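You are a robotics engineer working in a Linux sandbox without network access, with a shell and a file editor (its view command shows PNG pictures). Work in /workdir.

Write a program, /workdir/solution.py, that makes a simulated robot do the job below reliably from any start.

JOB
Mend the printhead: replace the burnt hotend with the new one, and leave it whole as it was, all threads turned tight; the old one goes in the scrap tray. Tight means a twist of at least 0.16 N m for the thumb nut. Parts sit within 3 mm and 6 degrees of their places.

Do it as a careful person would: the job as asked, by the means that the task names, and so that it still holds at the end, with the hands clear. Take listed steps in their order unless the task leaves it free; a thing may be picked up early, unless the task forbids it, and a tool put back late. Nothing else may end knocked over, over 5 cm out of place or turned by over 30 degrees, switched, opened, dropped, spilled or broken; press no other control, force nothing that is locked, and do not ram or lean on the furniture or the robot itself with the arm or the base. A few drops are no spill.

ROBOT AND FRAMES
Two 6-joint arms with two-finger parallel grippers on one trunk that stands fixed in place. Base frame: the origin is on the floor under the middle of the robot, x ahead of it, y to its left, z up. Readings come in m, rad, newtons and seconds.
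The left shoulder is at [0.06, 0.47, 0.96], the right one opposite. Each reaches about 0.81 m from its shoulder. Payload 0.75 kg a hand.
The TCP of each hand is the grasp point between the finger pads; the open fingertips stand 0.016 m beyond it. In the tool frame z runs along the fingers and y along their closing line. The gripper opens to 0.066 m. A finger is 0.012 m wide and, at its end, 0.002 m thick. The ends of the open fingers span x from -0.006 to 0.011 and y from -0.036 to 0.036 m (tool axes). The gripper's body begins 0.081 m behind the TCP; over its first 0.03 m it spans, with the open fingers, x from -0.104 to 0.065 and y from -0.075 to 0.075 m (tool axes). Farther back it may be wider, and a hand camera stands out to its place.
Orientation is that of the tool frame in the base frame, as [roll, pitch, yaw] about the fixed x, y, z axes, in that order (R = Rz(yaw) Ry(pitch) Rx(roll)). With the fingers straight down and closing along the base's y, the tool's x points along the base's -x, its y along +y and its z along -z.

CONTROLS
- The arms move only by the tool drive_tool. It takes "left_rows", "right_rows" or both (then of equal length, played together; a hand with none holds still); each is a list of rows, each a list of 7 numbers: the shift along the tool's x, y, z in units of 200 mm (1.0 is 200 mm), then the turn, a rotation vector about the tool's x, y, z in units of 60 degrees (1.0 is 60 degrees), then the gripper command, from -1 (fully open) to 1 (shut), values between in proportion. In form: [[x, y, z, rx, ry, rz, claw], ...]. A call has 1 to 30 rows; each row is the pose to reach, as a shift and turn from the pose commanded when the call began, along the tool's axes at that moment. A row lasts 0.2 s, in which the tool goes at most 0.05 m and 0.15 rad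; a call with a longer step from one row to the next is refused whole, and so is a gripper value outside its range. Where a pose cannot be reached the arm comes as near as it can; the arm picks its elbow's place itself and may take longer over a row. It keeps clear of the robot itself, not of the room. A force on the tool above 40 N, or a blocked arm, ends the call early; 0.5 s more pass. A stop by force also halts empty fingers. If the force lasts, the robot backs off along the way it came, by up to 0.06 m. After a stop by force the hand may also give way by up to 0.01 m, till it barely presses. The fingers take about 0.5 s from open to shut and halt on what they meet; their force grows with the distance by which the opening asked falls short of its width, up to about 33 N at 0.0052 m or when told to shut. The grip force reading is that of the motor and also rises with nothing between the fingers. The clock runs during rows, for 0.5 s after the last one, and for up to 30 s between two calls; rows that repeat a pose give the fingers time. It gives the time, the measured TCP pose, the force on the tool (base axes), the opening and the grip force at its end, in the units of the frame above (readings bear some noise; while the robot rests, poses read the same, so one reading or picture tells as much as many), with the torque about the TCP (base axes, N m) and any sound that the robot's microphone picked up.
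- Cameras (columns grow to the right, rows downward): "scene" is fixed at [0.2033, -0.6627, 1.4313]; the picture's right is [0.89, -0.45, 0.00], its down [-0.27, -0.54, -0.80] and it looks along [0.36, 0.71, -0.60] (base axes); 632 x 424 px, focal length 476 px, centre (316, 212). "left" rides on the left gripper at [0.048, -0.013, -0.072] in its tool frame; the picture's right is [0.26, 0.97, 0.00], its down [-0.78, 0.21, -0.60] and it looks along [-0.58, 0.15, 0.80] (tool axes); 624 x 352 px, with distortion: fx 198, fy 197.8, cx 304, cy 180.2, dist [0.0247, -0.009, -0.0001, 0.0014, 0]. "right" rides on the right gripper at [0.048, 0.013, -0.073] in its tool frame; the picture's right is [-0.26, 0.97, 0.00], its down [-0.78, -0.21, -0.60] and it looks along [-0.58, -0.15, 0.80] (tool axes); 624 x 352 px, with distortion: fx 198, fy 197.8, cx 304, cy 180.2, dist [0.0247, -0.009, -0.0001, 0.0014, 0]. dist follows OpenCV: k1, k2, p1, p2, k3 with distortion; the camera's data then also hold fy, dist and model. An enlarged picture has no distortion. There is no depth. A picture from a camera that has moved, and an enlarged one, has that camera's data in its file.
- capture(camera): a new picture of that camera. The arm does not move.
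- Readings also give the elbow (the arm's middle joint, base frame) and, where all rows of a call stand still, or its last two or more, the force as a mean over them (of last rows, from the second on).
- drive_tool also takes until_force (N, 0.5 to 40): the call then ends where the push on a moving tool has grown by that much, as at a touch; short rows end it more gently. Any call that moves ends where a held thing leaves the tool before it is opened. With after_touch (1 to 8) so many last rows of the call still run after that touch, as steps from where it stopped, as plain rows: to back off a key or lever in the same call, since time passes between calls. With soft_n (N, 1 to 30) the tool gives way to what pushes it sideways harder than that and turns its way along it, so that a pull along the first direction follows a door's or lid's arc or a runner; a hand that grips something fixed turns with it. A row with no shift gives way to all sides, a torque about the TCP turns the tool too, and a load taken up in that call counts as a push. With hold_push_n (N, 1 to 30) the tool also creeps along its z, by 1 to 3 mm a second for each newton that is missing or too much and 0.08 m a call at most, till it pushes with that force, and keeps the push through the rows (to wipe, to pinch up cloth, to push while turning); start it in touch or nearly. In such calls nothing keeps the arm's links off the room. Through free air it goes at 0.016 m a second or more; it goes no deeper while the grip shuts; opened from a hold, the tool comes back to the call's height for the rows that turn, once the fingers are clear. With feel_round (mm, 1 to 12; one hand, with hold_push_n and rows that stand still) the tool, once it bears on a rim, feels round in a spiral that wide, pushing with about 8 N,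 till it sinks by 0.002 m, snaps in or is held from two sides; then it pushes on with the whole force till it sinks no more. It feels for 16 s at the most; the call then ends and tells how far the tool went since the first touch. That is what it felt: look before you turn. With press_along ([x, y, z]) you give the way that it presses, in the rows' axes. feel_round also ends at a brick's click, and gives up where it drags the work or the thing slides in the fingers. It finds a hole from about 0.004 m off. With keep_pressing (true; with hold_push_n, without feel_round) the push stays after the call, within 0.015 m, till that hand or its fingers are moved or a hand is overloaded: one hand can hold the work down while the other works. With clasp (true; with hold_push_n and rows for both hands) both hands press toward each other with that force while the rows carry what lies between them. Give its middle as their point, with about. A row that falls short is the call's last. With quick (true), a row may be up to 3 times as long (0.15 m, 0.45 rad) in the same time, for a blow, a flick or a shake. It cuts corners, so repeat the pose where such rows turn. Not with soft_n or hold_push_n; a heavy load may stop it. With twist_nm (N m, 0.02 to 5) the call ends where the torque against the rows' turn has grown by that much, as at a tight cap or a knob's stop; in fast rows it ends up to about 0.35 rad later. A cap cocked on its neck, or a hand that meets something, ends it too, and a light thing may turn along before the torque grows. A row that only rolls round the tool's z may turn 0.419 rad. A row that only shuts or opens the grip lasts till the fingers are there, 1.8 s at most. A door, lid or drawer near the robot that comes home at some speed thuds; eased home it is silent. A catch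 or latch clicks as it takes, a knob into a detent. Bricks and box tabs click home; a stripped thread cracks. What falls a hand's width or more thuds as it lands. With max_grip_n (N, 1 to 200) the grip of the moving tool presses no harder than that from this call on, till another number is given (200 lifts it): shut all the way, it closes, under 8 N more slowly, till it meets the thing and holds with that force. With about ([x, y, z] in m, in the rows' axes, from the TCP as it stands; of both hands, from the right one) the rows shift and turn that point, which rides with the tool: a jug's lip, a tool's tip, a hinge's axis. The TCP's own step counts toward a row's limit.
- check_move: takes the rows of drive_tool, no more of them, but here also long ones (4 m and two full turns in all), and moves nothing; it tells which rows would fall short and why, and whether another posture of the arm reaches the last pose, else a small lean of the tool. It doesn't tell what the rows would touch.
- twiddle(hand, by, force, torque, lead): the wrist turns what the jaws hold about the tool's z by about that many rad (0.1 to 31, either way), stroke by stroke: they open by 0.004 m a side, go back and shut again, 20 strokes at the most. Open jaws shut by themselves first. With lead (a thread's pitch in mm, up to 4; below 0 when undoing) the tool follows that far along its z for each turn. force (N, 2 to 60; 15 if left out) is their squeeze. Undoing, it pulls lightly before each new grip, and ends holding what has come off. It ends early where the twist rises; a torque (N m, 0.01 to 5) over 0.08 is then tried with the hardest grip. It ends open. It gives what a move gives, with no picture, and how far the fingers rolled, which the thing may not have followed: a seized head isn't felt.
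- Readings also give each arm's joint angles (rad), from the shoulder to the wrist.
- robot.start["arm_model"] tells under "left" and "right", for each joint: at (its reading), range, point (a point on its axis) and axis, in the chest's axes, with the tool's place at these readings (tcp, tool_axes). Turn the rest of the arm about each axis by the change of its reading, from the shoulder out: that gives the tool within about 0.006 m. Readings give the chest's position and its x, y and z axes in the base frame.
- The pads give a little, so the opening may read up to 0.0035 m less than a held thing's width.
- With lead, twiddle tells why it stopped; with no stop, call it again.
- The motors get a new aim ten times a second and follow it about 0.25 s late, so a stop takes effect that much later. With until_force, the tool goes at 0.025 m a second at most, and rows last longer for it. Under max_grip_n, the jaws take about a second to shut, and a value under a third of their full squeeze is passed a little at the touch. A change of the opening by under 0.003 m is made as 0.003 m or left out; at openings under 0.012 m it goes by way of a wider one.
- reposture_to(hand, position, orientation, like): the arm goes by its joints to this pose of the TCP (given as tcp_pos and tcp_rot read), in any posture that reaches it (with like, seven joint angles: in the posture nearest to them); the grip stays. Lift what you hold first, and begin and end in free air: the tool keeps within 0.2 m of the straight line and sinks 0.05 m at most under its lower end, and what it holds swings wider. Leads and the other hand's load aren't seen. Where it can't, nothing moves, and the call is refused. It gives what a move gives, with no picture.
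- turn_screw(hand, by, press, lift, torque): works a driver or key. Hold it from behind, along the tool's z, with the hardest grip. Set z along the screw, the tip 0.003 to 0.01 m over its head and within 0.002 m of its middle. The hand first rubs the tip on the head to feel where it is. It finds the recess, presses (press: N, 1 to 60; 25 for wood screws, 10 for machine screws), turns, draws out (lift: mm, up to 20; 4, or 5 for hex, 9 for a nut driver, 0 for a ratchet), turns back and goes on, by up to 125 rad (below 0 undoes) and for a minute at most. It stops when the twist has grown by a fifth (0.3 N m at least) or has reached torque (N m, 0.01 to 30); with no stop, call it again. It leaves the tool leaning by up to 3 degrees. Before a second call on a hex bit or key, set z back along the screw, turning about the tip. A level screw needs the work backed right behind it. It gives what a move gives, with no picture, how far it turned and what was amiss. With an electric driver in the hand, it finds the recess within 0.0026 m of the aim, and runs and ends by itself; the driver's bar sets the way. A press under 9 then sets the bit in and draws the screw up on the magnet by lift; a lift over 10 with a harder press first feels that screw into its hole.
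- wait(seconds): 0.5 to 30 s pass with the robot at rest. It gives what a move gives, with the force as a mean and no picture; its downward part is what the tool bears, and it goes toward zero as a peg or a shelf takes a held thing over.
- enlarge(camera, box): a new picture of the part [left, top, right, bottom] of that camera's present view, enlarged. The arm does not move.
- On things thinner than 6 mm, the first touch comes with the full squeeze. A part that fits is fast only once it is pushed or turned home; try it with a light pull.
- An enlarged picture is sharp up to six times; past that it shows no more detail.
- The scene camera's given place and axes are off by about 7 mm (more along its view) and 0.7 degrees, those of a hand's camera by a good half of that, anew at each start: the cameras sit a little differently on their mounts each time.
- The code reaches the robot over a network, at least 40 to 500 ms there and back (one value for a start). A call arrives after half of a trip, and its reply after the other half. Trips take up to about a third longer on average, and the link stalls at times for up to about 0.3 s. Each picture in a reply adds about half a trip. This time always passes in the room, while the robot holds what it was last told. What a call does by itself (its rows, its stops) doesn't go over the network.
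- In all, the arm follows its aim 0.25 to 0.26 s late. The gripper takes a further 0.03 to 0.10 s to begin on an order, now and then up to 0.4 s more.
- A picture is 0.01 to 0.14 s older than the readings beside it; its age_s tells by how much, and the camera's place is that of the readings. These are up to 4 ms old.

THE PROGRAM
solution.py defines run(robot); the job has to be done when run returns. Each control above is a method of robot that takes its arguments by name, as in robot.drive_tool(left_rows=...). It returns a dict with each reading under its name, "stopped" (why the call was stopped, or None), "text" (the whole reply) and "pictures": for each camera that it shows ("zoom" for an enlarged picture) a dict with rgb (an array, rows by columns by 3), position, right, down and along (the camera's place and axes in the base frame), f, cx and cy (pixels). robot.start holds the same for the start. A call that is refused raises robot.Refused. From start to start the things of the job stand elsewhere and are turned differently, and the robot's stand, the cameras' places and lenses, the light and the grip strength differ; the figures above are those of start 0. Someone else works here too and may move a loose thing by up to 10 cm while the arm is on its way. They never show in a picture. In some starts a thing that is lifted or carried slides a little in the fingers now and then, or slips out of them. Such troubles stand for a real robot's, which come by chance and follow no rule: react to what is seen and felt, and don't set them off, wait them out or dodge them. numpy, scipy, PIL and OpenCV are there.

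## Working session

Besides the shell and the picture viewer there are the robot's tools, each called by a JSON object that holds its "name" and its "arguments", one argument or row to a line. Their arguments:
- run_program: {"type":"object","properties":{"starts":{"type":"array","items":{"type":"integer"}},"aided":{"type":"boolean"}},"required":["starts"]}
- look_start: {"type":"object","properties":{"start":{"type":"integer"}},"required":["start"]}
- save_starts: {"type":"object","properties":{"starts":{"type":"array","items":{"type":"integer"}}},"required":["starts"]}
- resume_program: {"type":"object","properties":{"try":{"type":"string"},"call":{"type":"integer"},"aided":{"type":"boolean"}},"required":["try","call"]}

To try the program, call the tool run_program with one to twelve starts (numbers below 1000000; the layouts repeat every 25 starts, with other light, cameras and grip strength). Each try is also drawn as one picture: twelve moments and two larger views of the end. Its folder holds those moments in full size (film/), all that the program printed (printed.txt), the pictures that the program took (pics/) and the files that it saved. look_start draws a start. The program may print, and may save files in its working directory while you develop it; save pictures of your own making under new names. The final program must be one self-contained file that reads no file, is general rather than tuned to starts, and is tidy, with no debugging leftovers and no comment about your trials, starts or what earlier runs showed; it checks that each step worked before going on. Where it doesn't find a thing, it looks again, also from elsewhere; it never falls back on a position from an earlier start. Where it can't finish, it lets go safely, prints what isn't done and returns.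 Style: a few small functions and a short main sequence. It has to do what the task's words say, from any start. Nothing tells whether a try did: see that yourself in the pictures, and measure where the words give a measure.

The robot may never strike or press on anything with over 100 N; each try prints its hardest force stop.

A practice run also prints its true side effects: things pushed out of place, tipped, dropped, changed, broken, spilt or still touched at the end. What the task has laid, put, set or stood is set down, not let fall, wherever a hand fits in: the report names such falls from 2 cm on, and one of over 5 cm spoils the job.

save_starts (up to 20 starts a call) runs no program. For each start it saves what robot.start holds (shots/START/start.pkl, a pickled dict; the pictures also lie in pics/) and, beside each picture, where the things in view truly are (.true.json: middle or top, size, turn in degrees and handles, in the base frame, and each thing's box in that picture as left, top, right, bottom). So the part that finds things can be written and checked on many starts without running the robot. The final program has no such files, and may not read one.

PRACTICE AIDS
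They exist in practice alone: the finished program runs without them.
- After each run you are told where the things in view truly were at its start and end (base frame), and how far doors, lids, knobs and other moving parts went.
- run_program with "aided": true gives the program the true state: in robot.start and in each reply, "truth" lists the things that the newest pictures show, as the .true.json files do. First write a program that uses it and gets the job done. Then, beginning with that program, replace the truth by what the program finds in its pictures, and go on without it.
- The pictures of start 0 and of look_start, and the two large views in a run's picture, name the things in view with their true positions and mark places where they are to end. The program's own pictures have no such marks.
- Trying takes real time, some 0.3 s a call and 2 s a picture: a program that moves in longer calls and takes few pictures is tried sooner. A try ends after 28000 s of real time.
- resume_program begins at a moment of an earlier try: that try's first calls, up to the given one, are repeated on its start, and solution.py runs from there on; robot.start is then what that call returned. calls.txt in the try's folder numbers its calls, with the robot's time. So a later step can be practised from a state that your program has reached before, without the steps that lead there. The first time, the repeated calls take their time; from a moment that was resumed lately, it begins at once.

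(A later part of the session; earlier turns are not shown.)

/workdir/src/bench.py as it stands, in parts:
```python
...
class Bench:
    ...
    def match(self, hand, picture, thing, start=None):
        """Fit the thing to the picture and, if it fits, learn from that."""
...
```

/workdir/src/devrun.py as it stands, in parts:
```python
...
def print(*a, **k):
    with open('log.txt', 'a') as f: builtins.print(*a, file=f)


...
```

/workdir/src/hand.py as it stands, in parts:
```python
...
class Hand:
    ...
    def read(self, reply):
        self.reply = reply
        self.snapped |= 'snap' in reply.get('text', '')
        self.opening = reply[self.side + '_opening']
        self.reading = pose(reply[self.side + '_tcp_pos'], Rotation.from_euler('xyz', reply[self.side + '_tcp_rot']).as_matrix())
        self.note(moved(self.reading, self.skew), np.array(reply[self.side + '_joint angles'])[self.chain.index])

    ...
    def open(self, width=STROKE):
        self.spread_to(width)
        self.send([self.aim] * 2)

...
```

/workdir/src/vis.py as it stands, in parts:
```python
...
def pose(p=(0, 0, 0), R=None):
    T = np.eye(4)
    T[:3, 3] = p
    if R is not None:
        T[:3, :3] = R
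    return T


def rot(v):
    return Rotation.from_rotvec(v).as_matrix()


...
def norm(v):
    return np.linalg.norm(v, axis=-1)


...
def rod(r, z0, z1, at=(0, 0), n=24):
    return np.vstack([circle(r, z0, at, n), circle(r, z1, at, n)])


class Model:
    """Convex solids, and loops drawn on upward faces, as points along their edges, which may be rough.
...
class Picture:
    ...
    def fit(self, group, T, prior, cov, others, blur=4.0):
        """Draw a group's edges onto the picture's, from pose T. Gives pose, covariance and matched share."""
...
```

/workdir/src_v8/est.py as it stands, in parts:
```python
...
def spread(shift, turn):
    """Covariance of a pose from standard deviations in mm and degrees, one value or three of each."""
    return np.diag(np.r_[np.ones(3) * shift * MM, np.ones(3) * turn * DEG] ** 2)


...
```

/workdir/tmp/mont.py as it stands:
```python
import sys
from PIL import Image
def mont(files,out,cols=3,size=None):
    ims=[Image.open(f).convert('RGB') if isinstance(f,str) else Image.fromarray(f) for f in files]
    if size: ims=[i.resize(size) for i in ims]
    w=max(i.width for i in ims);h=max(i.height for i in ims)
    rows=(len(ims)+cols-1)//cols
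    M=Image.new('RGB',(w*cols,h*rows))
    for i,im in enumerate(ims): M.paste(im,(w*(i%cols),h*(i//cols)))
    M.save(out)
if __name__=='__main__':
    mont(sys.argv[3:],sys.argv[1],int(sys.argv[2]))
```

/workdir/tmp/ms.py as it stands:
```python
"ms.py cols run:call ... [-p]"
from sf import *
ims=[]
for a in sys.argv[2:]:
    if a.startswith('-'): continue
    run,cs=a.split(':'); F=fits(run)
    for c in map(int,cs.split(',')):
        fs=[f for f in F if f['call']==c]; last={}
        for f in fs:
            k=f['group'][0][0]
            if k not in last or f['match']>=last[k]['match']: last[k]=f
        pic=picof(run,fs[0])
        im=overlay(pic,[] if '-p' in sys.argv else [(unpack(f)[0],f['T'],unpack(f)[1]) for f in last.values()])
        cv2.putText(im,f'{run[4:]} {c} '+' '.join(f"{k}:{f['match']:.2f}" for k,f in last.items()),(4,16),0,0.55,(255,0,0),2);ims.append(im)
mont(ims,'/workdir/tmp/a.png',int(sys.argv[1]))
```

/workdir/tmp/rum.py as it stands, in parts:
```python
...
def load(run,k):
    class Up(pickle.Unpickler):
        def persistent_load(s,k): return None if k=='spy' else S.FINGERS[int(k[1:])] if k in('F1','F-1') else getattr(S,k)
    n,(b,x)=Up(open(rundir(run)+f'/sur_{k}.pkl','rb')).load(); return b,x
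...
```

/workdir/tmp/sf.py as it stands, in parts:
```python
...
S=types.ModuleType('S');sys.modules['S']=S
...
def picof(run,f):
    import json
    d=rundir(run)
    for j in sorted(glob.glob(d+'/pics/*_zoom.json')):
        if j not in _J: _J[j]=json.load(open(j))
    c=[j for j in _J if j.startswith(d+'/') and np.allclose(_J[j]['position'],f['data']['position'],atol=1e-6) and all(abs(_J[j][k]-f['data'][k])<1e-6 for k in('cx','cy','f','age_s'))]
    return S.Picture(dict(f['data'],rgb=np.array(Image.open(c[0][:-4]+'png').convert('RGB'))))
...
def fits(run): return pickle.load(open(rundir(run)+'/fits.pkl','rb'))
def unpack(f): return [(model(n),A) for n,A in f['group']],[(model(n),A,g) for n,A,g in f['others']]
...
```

```bash
cd /workdir; sed -n '/^=== 4/,$p' runs/045_start49/log.txt | grep -v "match\|  load" | cut -c1-170 | head -90
```

```text
=== 4 take_off fan
> pick_up call 127 t=307.3 left fan
> set_down call 138 t=325.4 left
  DROP 141 fan from [-15.  38.  94.] to (array([-71.,  83.,  25.]), 90) stand [([0.517, 0.344, 0.782], -64.0)]
> recover call 141 t=333.6 left
> recover call 144 t=338.3 right
Trying again: DROPPED.
  inspect 148 fan 0.86 None
  rummage 148 fan False 30.7
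  survey 150 fan [array([527., 153., 750.]), array([549., 452., 750.])]
  recognise 151 fan [549. 452. 750.] False False [([0.551, 0.45, 0.765], 90)]
  recognise 152 fan [527. 153. 750.] False False [([0.551, 0.45, 0.765], 90)]
  survey 154 fan [array([489., 153., 750.]), array([544., 452., 750.])]
  recognise 155 fan [544. 452. 750.] False False [([0.551, 0.45, 0.765], 90)]
  recognise 156 fan [489. 153. 750.] False False [([0.551, 0.45, 0.765], 90)]
  survey 158 fan [array([372., 484., 750.]), array([375., 381., 750.]), array([440., 149., 750.]), array([396., 602., 750.]), array([557., 449., 750.])]
  recognise 159 fan [557. 449. 750.] True 90 [([0.551, 0.45, 0.765], 90)]
    fan at [545.99 444.84 764.9 ] -85.6 | true ([0.551, 0.45, 0.765], 97.0, 90)
== checkpoint 5 call 159 time 398.1 cpu 67 07:45:05
=== 5 take_off clamp plate
> pick_up call 159 t=398.1 left clamp plate
> set_down call 168 t=418.7 left
  DROP 171 clamp plate from [ 3.  9. 93.] to (array([ 5., 21., 69.]), 57) stand [([0.517, 0.344, 0.782], -64.0)]
> recover call 171 t=426.3 left
> recover call 174 t=431.0 right
Trying again: DROPPED.
  inspect 178 clamp plate 0.25 None
  rummage 178 clamp plate False 71.4
  survey 180 clamp plate [array([526., 352., 765.])]
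  recognise 181 clamp plate [526. 352. 765.] True 56 [([0.526, 0.356, 0.809], 57)]
> pick_up call 181 t=472.1 left clamp plate
> set_down call 190 t=500.9 left
    clamp plate at [487.05  96.61 751.99] 60.7 | true ([0.498, 0.098, 0.752], 61.0, 0)
== checkpoint 6 call 197 time 518.8 cpu 150 07:49:33
=== 6 take_off air duct
> pick_up call 197 t=518.8 left air duct
  # 206 ['heard: pop']
> set_down call 208 t=542.4 left
    air duct at [447.16 217.96 755.51] -63.9 | true ([0.457, 0.219, 0.755], -63.0, 0)
== checkpoint 7 call 214 time 557.0 cpu 154 07:50:06
=== 7 take_off burnt hotend
> pick_up call 214 t=557.0 left burnt hotend
> set_down call 224 t=573.0 left
    burnt hotend at [533.18 200.94 751.55] -126.8 | true ([0.547, 0.209, 0.752], 56.0, 90)
== checkpoint 8 call 230 time 587.2 cpu 156 07:50:32
=== 8 scrap burnt hotend
  survey 233 burnt hotend [array([445., 191., 756.]), array([533., 195., 756.]), array([460., 275., 756.]), array([435., 329., 756.]), array([420., 559., 756.]), array([5
  recognise 234 burnt hotend [533. 195. 756.] True 0 [([0.547, 0.209, 0.752], 90)]
  survey 237 burnt hotend [array([523., 441., 756.]), array([ 380., -100.,  756.]), array([539., 208., 756.]), array([477., 136., 764.]), array([583., 288., 756.]), array
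  recognise 238 burnt hotend [539. 208. 756.] True 0 [([0.547, 0.209, 0.752], 90)]
> pick_up call 238 t=612.1 left burnt hotend
> set_down call 249 t=640.7 left
> recover call 255 t=650.7 left
> recover call 258 t=657.2 right
Trying again: the burnt hotend is not in the tray.
  survey 263 burnt hotend [array([446., 195., 756.]), array([537., 202., 756.]), array([383., 559., 756.]), array([456., 569., 756.]), array([473., 128., 764.]), array([5
  recognise 264 burnt hotend [537. 202. 756.] True 0 [([0.547, 0.21, 0.752], 90)]
  survey 267 burnt hotend [array([517., 443., 756.]), array([463., 152., 764.]), array([380., -97., 756.]), array([539., 209., 756.]), array([681., 146., 756.]), array([4
  recognise 268 burnt hotend [539. 209. 756.] True 0 [([0.547, 0.21, 0.752], 90)]
> pick_up call 268 t=682.5 left burnt hotend
> set_down call 276 t=705.6 left
> recover call 282 t=715.1 left
> recover call 285 t=721.7 right
Trying again: the burnt hotend is not in the tray.
  survey 290 burnt hotend [array([538., 205., 756.]), array([386., 566., 756.]), array([454., 583., 756.]), array([474., 129., 764.]), array([445., 197., 756.]), array([4
  recognise 291 burnt hotend [538. 205. 756.] True 0 [([0.546, 0.211, 0.752], 90)]
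  survey 294 burnt hotend [array([464., 152., 764.]), array([516., 432., 771.]), array([538., 209., 756.]), array([680., 146., 756.]), array([381., -56., 756.]), array([4
  recognise 295 burnt hotend [538. 209. 756.] True 0 [([0.546, 0.211, 0.752], 90)]
> pick_up call 295 t=747.5 left burnt hotend
> set_down call 305 t=774.9 left
> recover call 311 t=784.6 left
> recover call 314 t=791.9 right
Trying again: the burnt hotend is not in the tray.
  survey 319 burnt hotend [array([539., 207., 756.]), array([383., 562., 756.]), array([456., 587., 756.]), array([475., 124., 770.]), array([445., 198., 756.]), array([4
  recognise 320 burnt hotend [539. 207. 756.] True 0 [([0.546, 0.211, 0.752], 90)]
  survey 323 burnt hotend [array([518., 443., 756.]), array([663., 620., 756.]), array([463., 152., 764.]), array([539., 209., 756.]), array([680., 146., 756.]), array([4
  recognise 324 burnt hotend [539. 209. 756.] True 0 [([0.546, 0.211, 0.752], 90)]
> pick_up call 324 t=817.4 left burnt hotend
> set_down call 334 t=843.8 left
> recover call 340 t=853.5 left
> recover call 343 t=860.8 right
Trying again: the burnt hotend is not in the tray.
  survey 348 burnt hotend [array([540., 207., 756.]), array([379., 549., 756.]), array([451., 584., 756.]), array([472., 130., 764.]), array([445., 198., 756.]), array([5
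  recognise 349 burnt hotend [540. 207. 756.] True 0 [([0.546, 0.211, 0.752], 90)]
  survey 352 burnt hotend [array([516., 443., 756.]), array([380., -96., 756.]), array([471., 152., 764.]), array([538., 209., 756.]), array([679., 146., 756.]), array([4
  recognise 353 burnt hotend [538. 209. 756.] True 0 [([0.546, 0.211, 0.752], 90)]
> pick_up call 353 t=886.1 left burnt hotend
> set_down call 362 t=910.1 left
> recover call 368 t=920.3 left
> recover call 371 t=926.9 right
```

```bash
cd /workdir; echo 42; sed -n '/^=== 2 /,/^=== 3/p' runs/045_start42/log.txt | grep -v "match\|  load" | cut -c1-190 | head -30;  sed -n '/^=== 15/,$p' runs/045_start42/log.txt | cut -c1-170 | head -30; echo 47;  sed -n '/^=== 1 /,/^=== 2/p' runs/045_start47/log.txt | grep -v "match\|  load" | cut -c1-190 | head -30; sed -n '/^=== 14/,$p' runs/045_start47/log.txt | grep -v "match"| cut -c1-170 | head -30
```

```text
42
=== 2 take_off thumb nut
> pick_up call 90 t=220.4 left thumb nut
> undo call 96 t=228.9 left thumb nut
> set_down call 133 t=310.3 left
  DROP 136 thumb nut from [ -3. -42.  93.] to (array([-119.,  -30.,    6.]), 0) (array([  -2., -104.,    6.]), 180) stand [([0.514, 0.286, 0.782], -65.0)]
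> recover call 136 t=315.9 left
> recover call 139 t=319.8 right
Trying again: DROPPED.
  inspect 144 thumb nut 0.57 None
  rummage 144 thumb nut False 38.6
  survey 146 thumb nut []
  survey 148 thumb nut []
  survey 150 thumb nut [array([418., 258., 749.])]
  recognise 151 thumb nut [418. 258. 749.] True 179 [([0.434, 0.391, 0.746], 0), ([0.415, 0.254, 0.746], 180)]
    thumb nut at [417.39 251.63 737.  ] 132.0 | true ([0.415, 0.254, 0.746], -134.0, 180)
== checkpoint 3 call 151 time 365.6 cpu 98 07:45:33
=== 3 take_off fan guard
=== 15 tighten thumb nut
> rake call 626 t=1289.1 left thumb nut
  match 629 thumb nut 1.00 [-1.51 -0.28  4.59] [ 0.35 -0.41  1.17] f=894
  match 635 stand 0.98 [ 0.5   0.25 -0.73] [ 0.    0.02 -0.06] f=399
  inspect 635 thumb nut 0.66 None
  rummage 635 thumb nut False 6.4
  survey 637 thumb nut []
  survey 639 thumb nut []
  survey 641 thumb nut [array([436., 235., 749.])]
  match 642 thumb nut 0.98 [ 0.13 -0.37 -0.66] [-0.14  0.02  1.48] f=907
  recognise 642 thumb nut [436. 235. 749.] True 179 [([0.536, 0.287, 0.821], 0), ([0.415, 0.254, 0.746], 180)]
> rake call 642 t=1353.2 left thumb nut
  match 644 thumb nut 0.99 [-1.64  0.48  3.04] [-0.05 -0.18 -0.12] f=904
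  match 650 stand 0.98 [-0.17  0.64 -0.92] [ 0.07  0.11 -0.06] f=400
  inspect 650 thumb nut 0.70 [ 0.92  2.99  2.21 -2.34  1.    0.06]
  rummage 650 thumb nut True 0.8
> pick_up call 650 t=1398.7 left thumb nut
  match 652 stand 0.83 [-1.71 -0.19  0.07] [-0.03  0.12 -0.14] f=397
  match 654 stand 0.84 [-0.05 -0.07  0.01] [-0.04  0.   -0.03] f=374
> undo call 659 t=1417.3 left thumb nut
  match 661 stand 0.81 [ 0.06 -1.12  0.01] [ 0.   -0.07 -0.17] f=344
  # 663 ['stopped in row 4 (left hand): the held thing left the tool; the commanded pose is now the measured one']
> recover call 663 t=1425.9 left
> recover call 665 t=1429.3 right
Trying again: the fingers lost the thumb nut.
> do_up call 667 t=1431.3 left thumb nut
  match 670 stand 0.87 [-1.61  0.72  0.04] [-0.09 -0.02  0.6 ] f=397
  match 672 stand 0.83 [-0.09  0.14  0.01] [ 0.03  0.03 -0.03] f=368
  match 677 stand 0.80 [-0.13 -0.71 -0.32] [ 0.03 -0.02 -0.1 ] f=346
> recover call 680 t=1461.8 left
47
=== 1 take_off thumb nut
> pick_up call 25 t=55.0 left thumb nut
> undo call 32 t=80.5 left thumb nut
> set_down call 73 t=181.3 left
  DROP 76 thumb nut from [ -1. -38.  98.] to (array([  -4., -123.,    6.]), 180) (array([-24., -24.,  81.]), 0) stand [([0.567, 0.366, 0.782], -74.0)]
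> recover call 76 t=188.6 left
> recover call 79 t=193.0 right
Trying again: DROPPED.
  inspect 83 thumb nut 0.41 None
  rummage 83 thumb nut False 45.5
  survey 85 thumb nut [array([457., 347., 749.]), array([587., 323., 794.])]
  recognise 86 thumb nut [457. 347. 749.] True 0 [([0.45, 0.343, 0.746], 180), ([0.54, 0.389, 0.821], 0)]
    thumb nut at [456.98 339.4  746.49] -89.9 | true ([0.45, 0.343, 0.746], -92.0, 180)
== checkpoint 2 call 86 time 233.9 cpu 69 07:41:34
=== 2 take_off thumb nut
=== 14 tighten thumb nut
> pick_up call 821 t=2121.0 left thumb nut
  load 832 thumb nut 0.96 [-0.09 -0.02  0.51] [ 0.02  0.32 -0.  ] open 0.0223
> seat call 832 t=2138.6 left thumb nut
> sight call 833 t=2143.2 left
  load 834 thumb nut 0.92 [-0.04  0.02 -0.03] [ 0.   0.1 -0. ] open 0.0223
    on stand [-1.93 -1.11 16.47 -0.26  0.11  0.26] F [-1.8, 1.2, -0.9]
  dip 837 thumb nut before [-0.27 -0.09] h 7.1 after [ 0.98 -0.38] [-0.6  -0.05 -6.22] dq [ 0.5 27.7 -6.3 -1.   0.6  0.2] excess -2
> sight call 837 t=2147.8 left
  load 838 thumb nut 0.94 [-0.    0.01  0.12] [0.03 0.31 0.  ] open 0.0223
    on stand [-0.41 -0.7   1.96 -0.57 -0.09  0.06] F [-7.3, 0.7, 2.8]
  inspect 843 thumb nut 0.86 [ 0.28  0.11  1.51 -0.28  0.7  -0.02]
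> do_up call 843 t=2154.1 left thumb nut
> recover call 910 t=2349.2 left
> recover call 913 t=2354.3 right
Trying again: the thumb nut does not get tight.
> do_up call 915 t=2356.8 left thumb nut
> recover call 976 t=2558.9 left
> recover call 979 t=2563.7 right
Trying again: the thumb nut does not get tight.
> do_up call 981 t=2566.1 left thumb nut
> recover call 1047 t=2783.9 left
> recover call 1050 t=2788.9 right
Trying again: the thumb nut does not get tight.
> do_up call 1052 t=2791.2 left thumb nut
> recover call 1119 t=3004.9 left
> recover call 1122 t=3010.0 right
Trying again: the thumb nut does not get tight.
> do_up call 1124 t=3012.4 left thumb nut
> recover call 1191 t=3225.9 left
```

```bash
cd /workdir/tmp; grep -h "recognise.*thumb nut.*True" ../runs/04[25]_start*/log.txt | cut -c1-170; python3 - <<'E'
import glob,re,collections
d=collections.defaultdict(list)
for f in glob.glob('/workdir/runs/0[34][019]_start*/log.txt'):
    for l in open(f):
        m=re.match(r'  inspect \d+ (.*) (\d\.\d\d) \[',l)
        if m: d[m[1]].append(float(m[2]))
for k,v in d.items(): print(k,len(v),sorted(v)[:8])
E
python3 ms.py 2 045_start47:86,832,843 045_start42:151,642,650 
```

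```text
  recognise 78 thumb nut [529. 405. 824.] True 172 [([-0.259, 0.282, 0.006], 0), ([0.509, 0.416, 0.821], 0)]
  recognise 131 thumb nut [507. 315. 821.] True 6 [([0.506, 0.314, 0.821], 0), ([0.484, 0.304, 0.821], 0)]
  recognise 203 thumb nut [506. 296. 835.] True 178 [([0.433, 0.393, 0.746], 0), ([0.453, 0.273, 0.752], 90)]
  recognise 73 thumb nut [555. 362. 821.] True 179 [([0.558, 0.362, 0.821], 180), ([0.553, 0.385, 0.821], 0)]
  recognise 83 thumb nut [561. 370. 820.] True 2 [([0.563, 0.371, 0.821], 0), ([0.574, 0.417, 0.821], 0)]
  recognise 68 thumb nut [418. 356. 749.] True 179 [([0.413, 0.35, 0.746], 180), ([0.501, 0.318, 0.821], 0)]
  recognise 92 thumb nut [531. 284. 761.] True 0 [([0.534, 0.287, 0.762], 0), ([0.572, 0.314, 0.821], 0)]
  recognise 117 thumb nut [493. 297. 749.] True 91 [([0.493, 0.299, 0.752], 90), ([0.576, 0.312, 0.821], 0)]
  recognise 291 thumb nut [579. 289. 831.] True 171 [([0.451, 0.115, 0.76], 90), ([0.511, 0.327, 0.746], 180)]
  recognise 74 thumb nut [564. 373. 830.] True 172 [([0.462, 0.355, 0.746], 180), ([0.54, 0.389, 0.821], 0)]
  recognise 74 thumb nut [507. 314. 825.] True 5 [([0.506, 0.314, 0.821], 0), ([0.484, 0.305, 0.821], 0)]
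  recognise 151 thumb nut [418. 258. 749.] True 179 [([0.434, 0.391, 0.746], 0), ([0.415, 0.254, 0.746], 180)]
  recognise 642 thumb nut [436. 235. 749.] True 179 [([0.536, 0.287, 0.821], 0), ([0.415, 0.254, 0.746], 180)]
  recognise 72 thumb nut [560. 337. 827.] True 46 [([0.562, 0.337, 0.826], 46), ([0.553, 0.385, 0.821], 0)]
  recognise 80 thumb nut [565. 376. 821.] True 0 [([0.567, 0.376, 0.821], 0), ([0.574, 0.417, 0.821], 0)]
  recognise 79 thumb nut [455. 349. 749.] True 172 [([0.448, 0.343, 0.746], 180), ([0.501, 0.317, 0.821], 0)]
  recognise 99 thumb nut [531. 284. 764.] True 0 [([0.535, 0.285, 0.762], 0), ([0.571, 0.314, 0.821], 0)]
  recognise 147 thumb nut [526. 262. 749.] True 89 [([0.532, 0.26, 0.752], 90), ([0.588, 0.309, 0.821], 0)]
  recognise 275 thumb nut [492. 340. 749.] True 176 [([0.442, 0.367, 0.746], 0), ([0.496, 0.342, 0.746], 180)]
  recognise 86 thumb nut [457. 347. 749.] True 0 [([0.45, 0.343, 0.746], 180), ([0.54, 0.389, 0.821], 0)]
new hotend 33 [0.88, 0.9, 0.91, 0.92, 0.92, 0.92, 0.92, 0.93]
air duct 32 [0.86, 0.86, 0.87, 0.87, 0.89, 0.89, 0.89, 0.9]
clamp plate 32 [0.9, 0.91, 0.91, 0.91, 0.92, 0.93, 0.93, 0.93]
fan 32 [0.81, 0.86, 0.88, 0.88, 0.89, 0.89, 0.89, 0.89]
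fan guard 32 [0.88, 0.89, 0.9, 0.9, 0.9, 0.92, 0.94, 0.95]
thumb nut 128 [0.89, 0.89, 0.9, 0.9, 0.91, 0.92, 0.92, 0.93]
```

View /workdir/tmp/a.png

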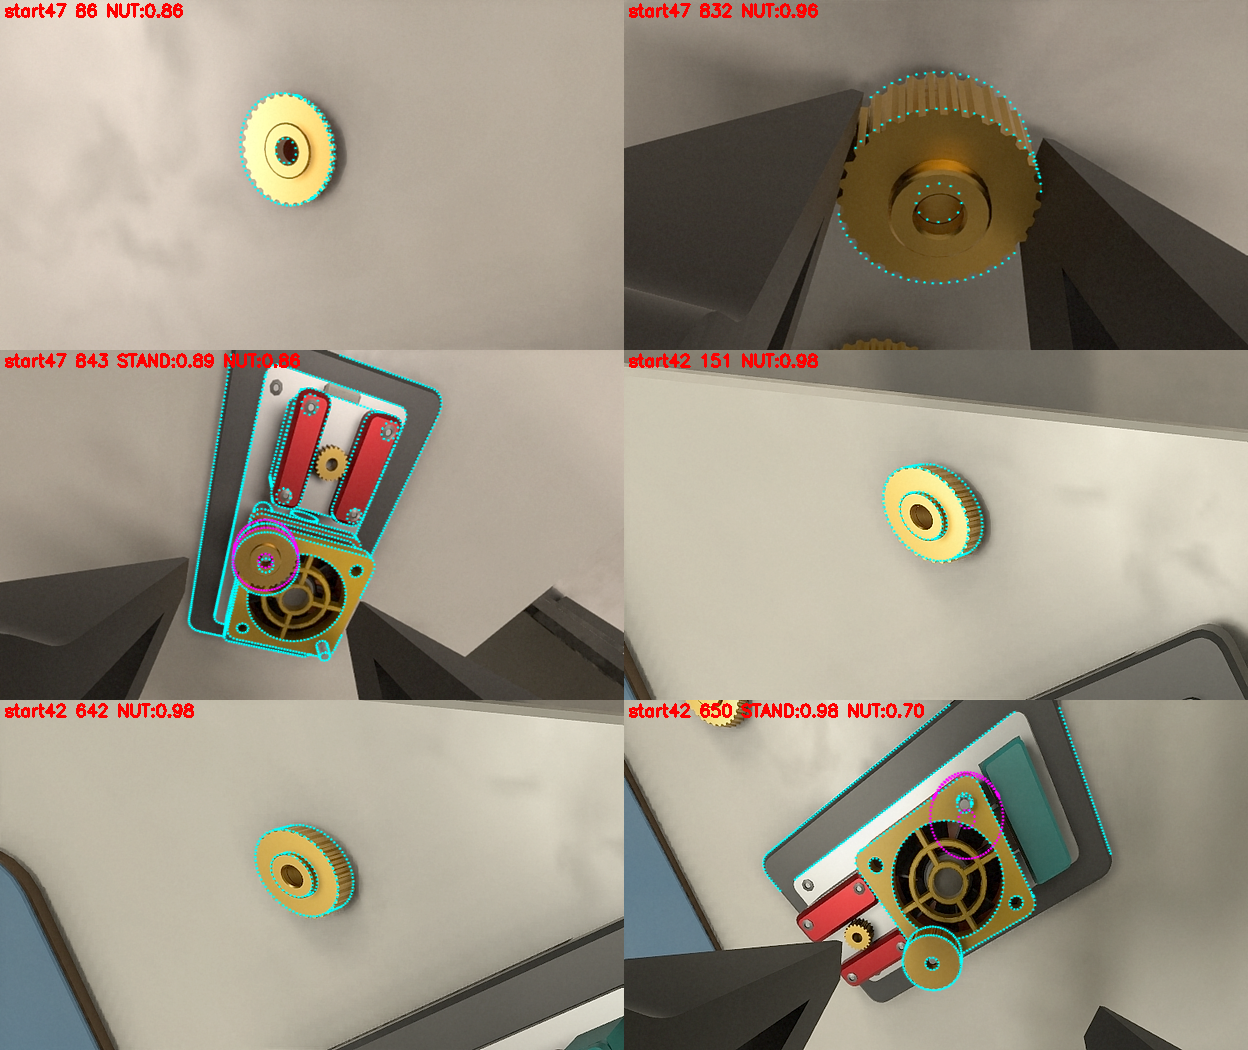

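```bash
cd /workdir/tmp; cat > e.py <<'E'
from sf import *
import os
COL=S.Model([S.rod(6,13,16,n=16)],pitch=0.6)
I=np.eye(4); flip=S.pose((0,0,.016),S.rot((np.pi,0,0)))
out=[]
for d in sorted(glob.glob('/workdir/runs/04[1245]_start*')):
    F=fits(d); L={l[0]:l for l in pickle.load(open(d+'/log.pkl','rb'))}
    rec={int(m[1]) for m in re.finditer(r'recognise (\d+) thumb nut.*True',open(d+'/log.txt').read())}
    n=0
    for f in F:
        if f['group'][0][0]!='NUT' or f['match']<0.8 or f['T'][2,3]<0.13: continue
        tr=L[f['call']][3].get('truth') or []
        pic=None
        C=S.pose(f['data']['position'],np.c_[f['data']['right'],f['data']['down'],f['data']['along']])
        W=C@f['T']; ts=[t for t in tr if 'nut' in t['name'] and S.norm(np.array(t['centre'])-W[:3,3])<0.035]
        if len(ts)!=1 or 20<ts[0]['tilt']<160: continue
        over=ts[0]['tilt']>90
        if not over and f['call'] not in rec:
            n+=1
            if n%5: continue
        T=f['T'] if W[2,2]>0 else f['T']@flip
        pic=picof(d,f); oth=unpack(f)[1]
        ms=[pic.fit([(COL,I)],T,T,S.spread(s,0.5),oth,b)[2] for s,b in((0.3,2),(0.6,3))]
        out.append((over,np.round(ms,2),d[-11:],f['call'],f['call'] in rec,round(T[2,3],2)))
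for o in sorted([o for o in out if o[0]],key=lambda o:o[1][0])[:30]: print(o)
print(len(out))
for o in sorted([o for o in out if not o[0]],key=lambda o:-o[1][0])[:12]: print(o)
E
OMP_NUM_THREADS=1 python3 e.py
```

```text
(True, array([0.62, 0.64]), '045_start47', 843, False, np.float64(0.13))
(True, array([1., 1.]), '042_start45', 68, True, np.float64(0.26))
(True, array([1., 1.]), '045_start42', 151, True, np.float64(0.28))
(True, array([1., 1.]), '045_start45', 79, True, np.float64(0.28))
(True, array([1., 1.]), '045_start46', 275, True, np.float64(0.27))
(True, array([1., 1.]), '045_start47', 86, True, np.float64(0.25))
14
(False, array([0., 0.]), '041_start27', 638, False, np.float64(0.14))
(False, array([0., 0.]), '041_start40', 406, False, np.float64(0.14))
(False, array([0., 0.]), '041_start52', 398, True, np.float64(0.29))
(False, array([0., 0.]), '041_start52', 463, False, np.float64(0.14))
(False, array([0., 0.]), '041_start58', 501, False, np.float64(0.14))
(False, array([0., 0.]), '042_start44', 83, True, np.float64(0.13))
(False, array([0., 0.]), '045_start44', 80, True, np.float64(0.15))
(False, array([0., 0.]), '045_start44', 1174, False, np.float64(0.14))
```

```bash
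cd /workdir; echo 45; sed -n '/^=== 10/,$p' runs/045_start45/log.txt | grep -v "  load\|survey\|sight\|on stand\|  dip\|recover" | grep -v "match .* stand 0.[89]" | cut -c1-160 | awk 'NR<22 || /=== 12/{p=1} /=== 11/{p=0} NR>=22 && !f && !/=== 12/{next} /=== 12/{f=1} {print}' | head -56; echo 43; sed -n '/DROP 484/,$p' runs/045_start43/log.txt | grep -v "  load\|recover" | cut -c1-160 | head -16;  echo 46; sed -n '/DROP 449/,$p' runs/045_start46/log.txt | grep -v "  load\|recover" | cut -c1-160 | head -16
```

```text
45
=== 10 put_on air duct
> pick_up call 290 t=655.0 left air duct
  match 292 air duct 0.99 [ 0.1  -0.22  0.48] [-0.02 -0.06 -0.06] f=766
  match 294 air duct 0.99 [-0.09  0.04 -0.3 ] [-0.01  0.    0.  ] f=702
> seat call 301 t=672.8 left air duct
  DROP 304 air duct from [-50.  39.  94.] to (array([-39.,  -5.,  36.]), 0) stand [([0.514, 0.286, 0.782], -98.0)]
Trying again: DROPPED.
  inspect 310 air duct 0.44 None
  rummage 310 air duct False 82.3
  recognise 313 air duct [650. 353. 762.] False False [([0.52, 0.335, 0.776], 0)]
  recognise 316 air duct [650. 355. 762.] False False [([0.52, 0.335, 0.776], 0)]
  match 319 air duct 0.97 [-2.83  0.65  3.04] [-0.23  0.51 -0.22] f=890
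  recognise 319 air duct [645. 355. 762.] True 90 [([0.52, 0.335, 0.776], 0)]
> pick_up call 319 t=735.1 left air duct
  match 321 air duct 0.82 [ 0.54  3.87 -1.72] [1.37 0.17 0.07] f=664
  match 323 air duct 0.82 [ 0.19 -0.15 -0.07] [-0.09 -0.08 -0.07] f=586
> set_down call 331 t=774.7 left
  match 337 air duct 0.91 [-0.06  0.32 -1.12] [ 0.17 -0.06 -0.08] f=651
> pick_up call 337 t=785.9 left air duct
  match 339 air duct 0.88 [ 0.04 -0.35 -0.06] [ 0.07  0.02 -0.08] f=614
  match 341 air duct 0.84 [-0.22  0.2  -0.43] [0.08 0.07 0.01] f=573
=== 12 put_on fan
> pick_up call 558 t=1238.7 left fan
  match 560 fan 0.99 [-0.08  1.06  1.35] [0.95 0.96 0.12] f=518
  match 562 fan 1.00 [ 0.25 -0.08 -0.12] [0.44 0.54 0.05] f=468
> set_down call 568 t=1285.1 left
  match 574 fan 0.99 [ 0.07  0.03 -0.14] [ 0.    0.   -0.11] f=517
> pick_up call 574 t=1296.9 left fan
  match 576 fan 1.00 [ 0.94 -1.   -0.94] [-0.07 -0.14 -0.01] f=535
  match 578 fan 1.00 [ 0.05  0.02 -0.35] [-0. -0.  0.] f=464
> set_down call 586 t=1332.8 left
  match 593 fan 1.00 [-0.74  0.05  0.27] [ 0.16  0.   -0.32] f=513
> pick_up call 593 t=1348.9 left fan
  match 595 fan 0.99 [ 0.46 -1.02 -0.17] [-0.06  0.    0.06] f=752
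  match 597 fan 1.00 [ 0.08 -0.22 -0.17] [0.01 0.02 0.  ] f=677
> set_down call 602 t=1391.4 left
  match 609 fan 1.00 [-1.16 -0.01 -0.07] [ 0.03  0.16 -0.1 ] f=767
> pick_up call 609 t=1408.2 left fan
  match 611 fan 0.90 [-0.25  0.49 -0.69] [-0.04  0.02  0.02] f=900
  match 613 fan 0.88 [-0.03  0.   -0.09] [ 0.05 -0.02 -0.03] f=837
> set_down call 623 t=1446.4 left
  match 630 fan 0.96 [0.25 0.02 0.18] [-0.    0.04 -0.42] f=460
> pick_up call 630 t=1464.1 left fan
  match 633 fan 0.98 [ 0.67 -0.3   0.23] [-0.   -0.08 -0.08] f=517
  match 635 fan 0.98 [ 0.1   0.12 -0.09] [ 0.02 -0.01 -0.  ] f=471
> seat call 639 t=1483.5 left fan
  DROP 643 fan from [-15.  -5.  94.] to (array([-24.,   2.,  59.]), 0) stand [([0.513, 0.286, 0.782], -98.0)]
Trying again: DROPPED.
  inspect 650 fan 0.64 None
  match 651 fan 0.96 [ 0.01  0.02 -0.01] [ 0.07 -0.02  0.01] f=528
  recognise 651 fan [530. 318. 802.] True 0 [([0.525, 0.319, 0.799], 0)]
  rummage 651 fan True 8.6
> pick_up call 651 t=1508.8 left fan
  match 653 fan 0.90 [-0.61  0.93  0.26] [-0.28  0.06  0.07] f=542
  match 655 fan 0.96 [-0.49 -0.12 -0.14] [-0.04  0.02 -0.01] f=488
> set_down call 668 t=1555.9 left
43
  DROP 484 new hotend from [18.  1. 95.] to (array([-109.,    1.,   12.]), 90) stand [([0.556, 0.349, 0.782], -118.0)]
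Trying again: DROPPED.
  match 491 stand 0.95 [-1.42  0.86  0.85] [ 0.11  0.18 -0.04] f=413
  inspect 491 new hotend 0.27 None
  rummage 491 new hotend False 54.1
  survey 493 new hotend [array([526., 130., 756.]), array([569., 456., 756.]), array([601., 428., 756.]), array([629., 493., 756.]), array([475., 286., 756.]), 
  recognise 494 new hotend [601. 428. 756.] False False [([0.608, 0.452, 0.752], 90)]
  recognise 495 new hotend [569. 456. 756.] False False [([0.608, 0.452, 0.752], 90)]
  recognise 496 new hotend [475. 286. 756.] False False [([0.608, 0.452, 0.752], 90)]
  recognise 497 new hotend [469. 435. 756.] False False [([0.608, 0.452, 0.752], 90)]
  survey 499 new hotend [array([594., 412., 771.]), array([ 373., -146.,  756.]), array([432.,  33., 764.]), array([565., 261., 756.]), array([ 387., -331.,  75
  recognise 500 new hotend [594. 412. 771.] False False [([0.608, 0.452, 0.752], 90)]
  recognise 501 new hotend [565. 261. 756.] False False [([0.608, 0.452, 0.752], 90)]
  recognise 502 new hotend [682. 111. 764.] False False [([0.608, 0.452, 0.752], 90)]
  recognise 503 new hotend [432.  33. 764.] False False [([0.608, 0.452, 0.752], 90)]
  survey 505 new hotend [array([379., 183., 756.]), array([377.,  91., 756.]), array([608., 453., 786.]), array([477., 229., 756.]), array([600., 434., 756.]), 
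46
  DROP 449 burnt hotend from [30. -8. 94.] to (array([-22.,   3.,  41.]), 75) stand [([0.597, 0.274, 0.782], -108.0)]
Trying again: DROPPED.
  match 456 stand 0.91 [ 0.59 -0.63  0.98] [-0.09 -0.12  0.01] f=444
  inspect 456 burnt hotend 0.48 None
  rummage 456 burnt hotend False 43.4
  survey 458 burnt hotend [array([468., 149., 764.]), array([687., 149., 756.]), array([446.,  89., 764.]), array([536., 341., 756.]), array([555., 385., 756.])
  recognise 459 burnt hotend [536. 341. 756.] False False [([0.606, 0.301, 0.781], 75)]
  recognise 460 burnt hotend [637. 150. 756.] False False [([0.606, 0.301, 0.781], 75)]
  recognise 461 burnt hotend [468. 149. 764.] False False []
  recognise 462 burnt hotend [555. 385. 756.] False False [([0.606, 0.301, 0.781], 75)]
  survey 464 burnt hotend [array([387., -53., 756.]), array([ 377., -145.,  756.]), array([440.,  56., 764.]), array([590., 158., 756.])]
  recognise 465 burnt hotend [590. 158. 756.] False False []
  recognise 466 burnt hotend [440.  56. 764.] False False []
  recognise 467 burnt hotend [387. -53. 756.] False False []
  recognise 468 burnt hotend [ 377. -145.  756.] False False []
  survey 470 burnt hotend [array([384., 189., 756.]), array([442., 140., 764.]), array([421.,  99., 756.]), array([399., -26., 756.]), array([567., 162., 756.])
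```

```bash
cd /workdir; sed -n '/> pick_up call 651/,$p' runs/045_start45/log.txt | grep -v "survey" | cut -c1-160 | head -24; cd tmp; cat lg.py; python3 lg.py 045_start45 655 672 fan 2>&1 | cut -c1-200 | head -30;  python3 ms.py 2 045_start45:651,655 045_start43:491 045_start46:456 -p
```

```text
> pick_up call 651 t=1508.8 left fan
  match 653 fan 0.90 [-0.61  0.93  0.26] [-0.28  0.06  0.07] f=542
  match 655 fan 0.96 [-0.49 -0.12 -0.14] [-0.04  0.02 -0.01] f=488
  load 668 fan 0.98 [-0.89 -2.08 -0.01] [-0.1  -0.    1.75] open 0.0534
> set_down call 668 t=1555.9 left
  # 670 ['stopped in row 10 (left hand): the force on the tool passed its limit at 40 N (the readings are from after the stop); the commanded pose is now the me
> recover call 670 t=1565.2 left
> recover call 672 t=1569.4 right
Trying again: stopped in row 10 (left hand): the force on the tool passed its limit at 40 N (the readings are from after the stop); the commanded pose is now th
  recognise 677 fan [436. 515. 750.] False False [([0.46, 0.499, 0.805], 3)]
  recognise 678 fan [392. 431. 750.] False False [([0.46, 0.499, 0.805], 3)]
  recognise 679 fan [558. 136. 750.] False False [([0.46, 0.499, 0.805], 3)]
  recognise 682 fan [481. 501. 750.] False False [([0.46, 0.499, 0.805], 3)]
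  recognise 683 fan [503. 132. 750.] False False [([0.46, 0.499, 0.805], 3)]
  recognise 686 fan [390. 292. 750.] False False [([0.46, 0.499, 0.805], 3)]
  recognise 687 fan [465. 130. 750.] False False [([0.46, 0.499, 0.805], 3)]
  recognise 690 fan [461. 526. 750.] False False [([0.46, 0.499, 0.805], 3)]
  recognise 693 fan [ 386. -149.  750.] False False [([0.46, 0.499, 0.805], 3)]
  recognise 696 fan [391. 179. 750.] False False [([0.46, 0.499, 0.805], 3)]
  recognise 699 fan [445. 507. 750.] False False [([0.46, 0.499, 0.805], 3)]
  recognise 702 fan [442. 507. 750.] False False [([0.46, 0.499, 0.805], 3)]
  recognise 703 fan [384. 562. 750.] False False [([0.46, 0.499, 0.805], 3)]
  recognise 704 fan [678. 132. 750.] False False [([0.46, 0.499, 0.805], 3)]
  recognise 707 fan [385. 449. 750.] False False [([0.46, 0.499, 0.805], 3)]
import pickle,sys,glob,numpy as np
L=pickle.load(open(glob.glob(f'/workdir/runs/{sys.argv[1]}')[0]+'/log.pkl','rb')); a,b=map(int,sys.argv[2:4]); key=sys.argv[4] if len(sys.argv)>4 else None
for n,name,k,r in L:
    if a<=n<=b and name=='drive_tool':
        s='left' if 'left_rows' in k else 'right'
        tr=[(t.get('centre'),t['yaw']) for t in r.get('truth') or [] if key and key in t['name']]
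        print(n,len(k[s+'_rows']),round(k[s+'_rows'][-1][6],1),np.round(np.array(r[s+'_tcp_pos'])*1e3,1),'j6',r[s+'_joint angles'][6],'op',r[s+'_opening'],r[s+'_grip_force'],'F',r[s+'_wrist_force'],(r['stopped'] or '')[:50],*tr)
656 5 -1.0 [526.4 326.  826.5] j6 1.81 op 0.0659 0.2 F [5.4, -2.0, -1.3]  ([0.525, 0.319, 0.799], 0.0) ([0.491, 0.425, 0.744], -98.0)
657 5 -1.0 [525.5 324.9 824.9] j6 1.81 op 0.0659 0.0 F [3.3, -1.2, -0.3]  ([0.525, 0.319, 0.799], 0.0) ([0.491, 0.425, 0.744], -98.0)
658 5 -1.0 [526.2 324.2 825.7] j6 1.81 op 0.0659 0.1 F [6.0, -1.9, -0.7]  ([0.525, 0.319, 0.799], 0.0) ([0.491, 0.425, 0.744], -98.0)
659 6 -1.0 [527.5 324.5 814.6] j6 1.805 op 0.0659 0.1 F [0.5, 0.0, -0.8]  ([0.525, 0.319, 0.799], 0.0) ([0.491, 0.425, 0.744], -98.0)
660 5 -1.0 [526.3 324.6 812.9] j6 1.808 op 0.0659 0.0 F [-4.0, 1.6, -1.3]  ([0.525, 0.319, 0.799], 0.0) ([0.491, 0.425, 0.744], -98.0)
661 5 -1.0 [526.7 324.6 813.1] j6 1.806 op 0.0659 0.0 F [-2.0, 1.1, -1.2]  ([0.525, 0.319, 0.799], 0.0) ([0.491, 0.425, 0.744], -98.0)
662 5 -1.0 [526.9 323.9 812.8] j6 1.808 op 0.0659 0.1 F [8.5, -2.2, -1.3]  ([0.525, 0.319, 0.799], 0.0) ([0.491, 0.425, 0.744], -98.0)
663 5 -1.0 [525.1 323.8 813.3] j6 1.81 op 0.0659 0.0 F [-4.0, 1.7, -1.2]  ([0.525, 0.319, 0.799], 0.0) ([0.491, 0.425, 0.744], -98.0)
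664 2 1.0 [524.6 324.1 813.3] j6 1.808 op 0.0534 33.5 F [-0.6, 0.0, -0.8]  ([0.526, 0.32, 0.8], -2.0) ([0.491, 0.425, 0.744], -98.0)
665 6 1.0 [522.  324.  813.8] j6 1.812 op 0.0534 33.3 F [0.0, -1.3, -10.0]  ([0.524, 0.32, 0.8], -3.0) ([0.491, 0.425, 0.744], -98.0)
666 7 1.0 [519.7 324.2 817.3] j6 1.808 op 0.0534 33.1 F [1.3, -1.5, -12.0]  ([0.521, 0.321, 0.803], -3.0) ([0.491, 0.425, 0.744], -98.0)
667 8 1.0 [519.4 326.5 825.2] j6 1.81 op 0.0534 33.4 F [1.5, 0.4, -11.4]  ([0.521, 0.323, 0.811], -3.0) ([0.491, 0.425, 0.744], -98.0)
669 23 1.0 [462.6 460.1 845. ] j6 -0.73 op 0.0544 33.0 F [13.5, -0.6, -15.0]  ([0.458, 0.46, 0.831], -132.0) ([0.488, 0.438, 0.744], -92.0)
670 13 1.0 [453.5 499.4 827.8] j6 -1.508 op 0.0 0.0 F [0.1, 0.0, 0.9] stopped in row 10 (left hand): the force on the to ([0.46, 0.498, 0.805], -155.0) ([0.487, 0.441, 0.744], -91.0)
671 8 1.0 [453.6 499.6 883.9] j6 -1.51 op 0.0 0.1 F [-1.8, -1.0, -1.2]  ([0.46, 0.499, 0.805], -155.0) ([0.487, 0.441, 0.744], -91.0)
672 2 -1.0 [453.9 499.7 884. ] j6 -1.51 op 0.0659 0.1 F [1.3, -0.5, -0.9]  ([0.46, 0.499, 0.805], -155.0) ([0.487, 0.441, 0.744], -91.0)
```

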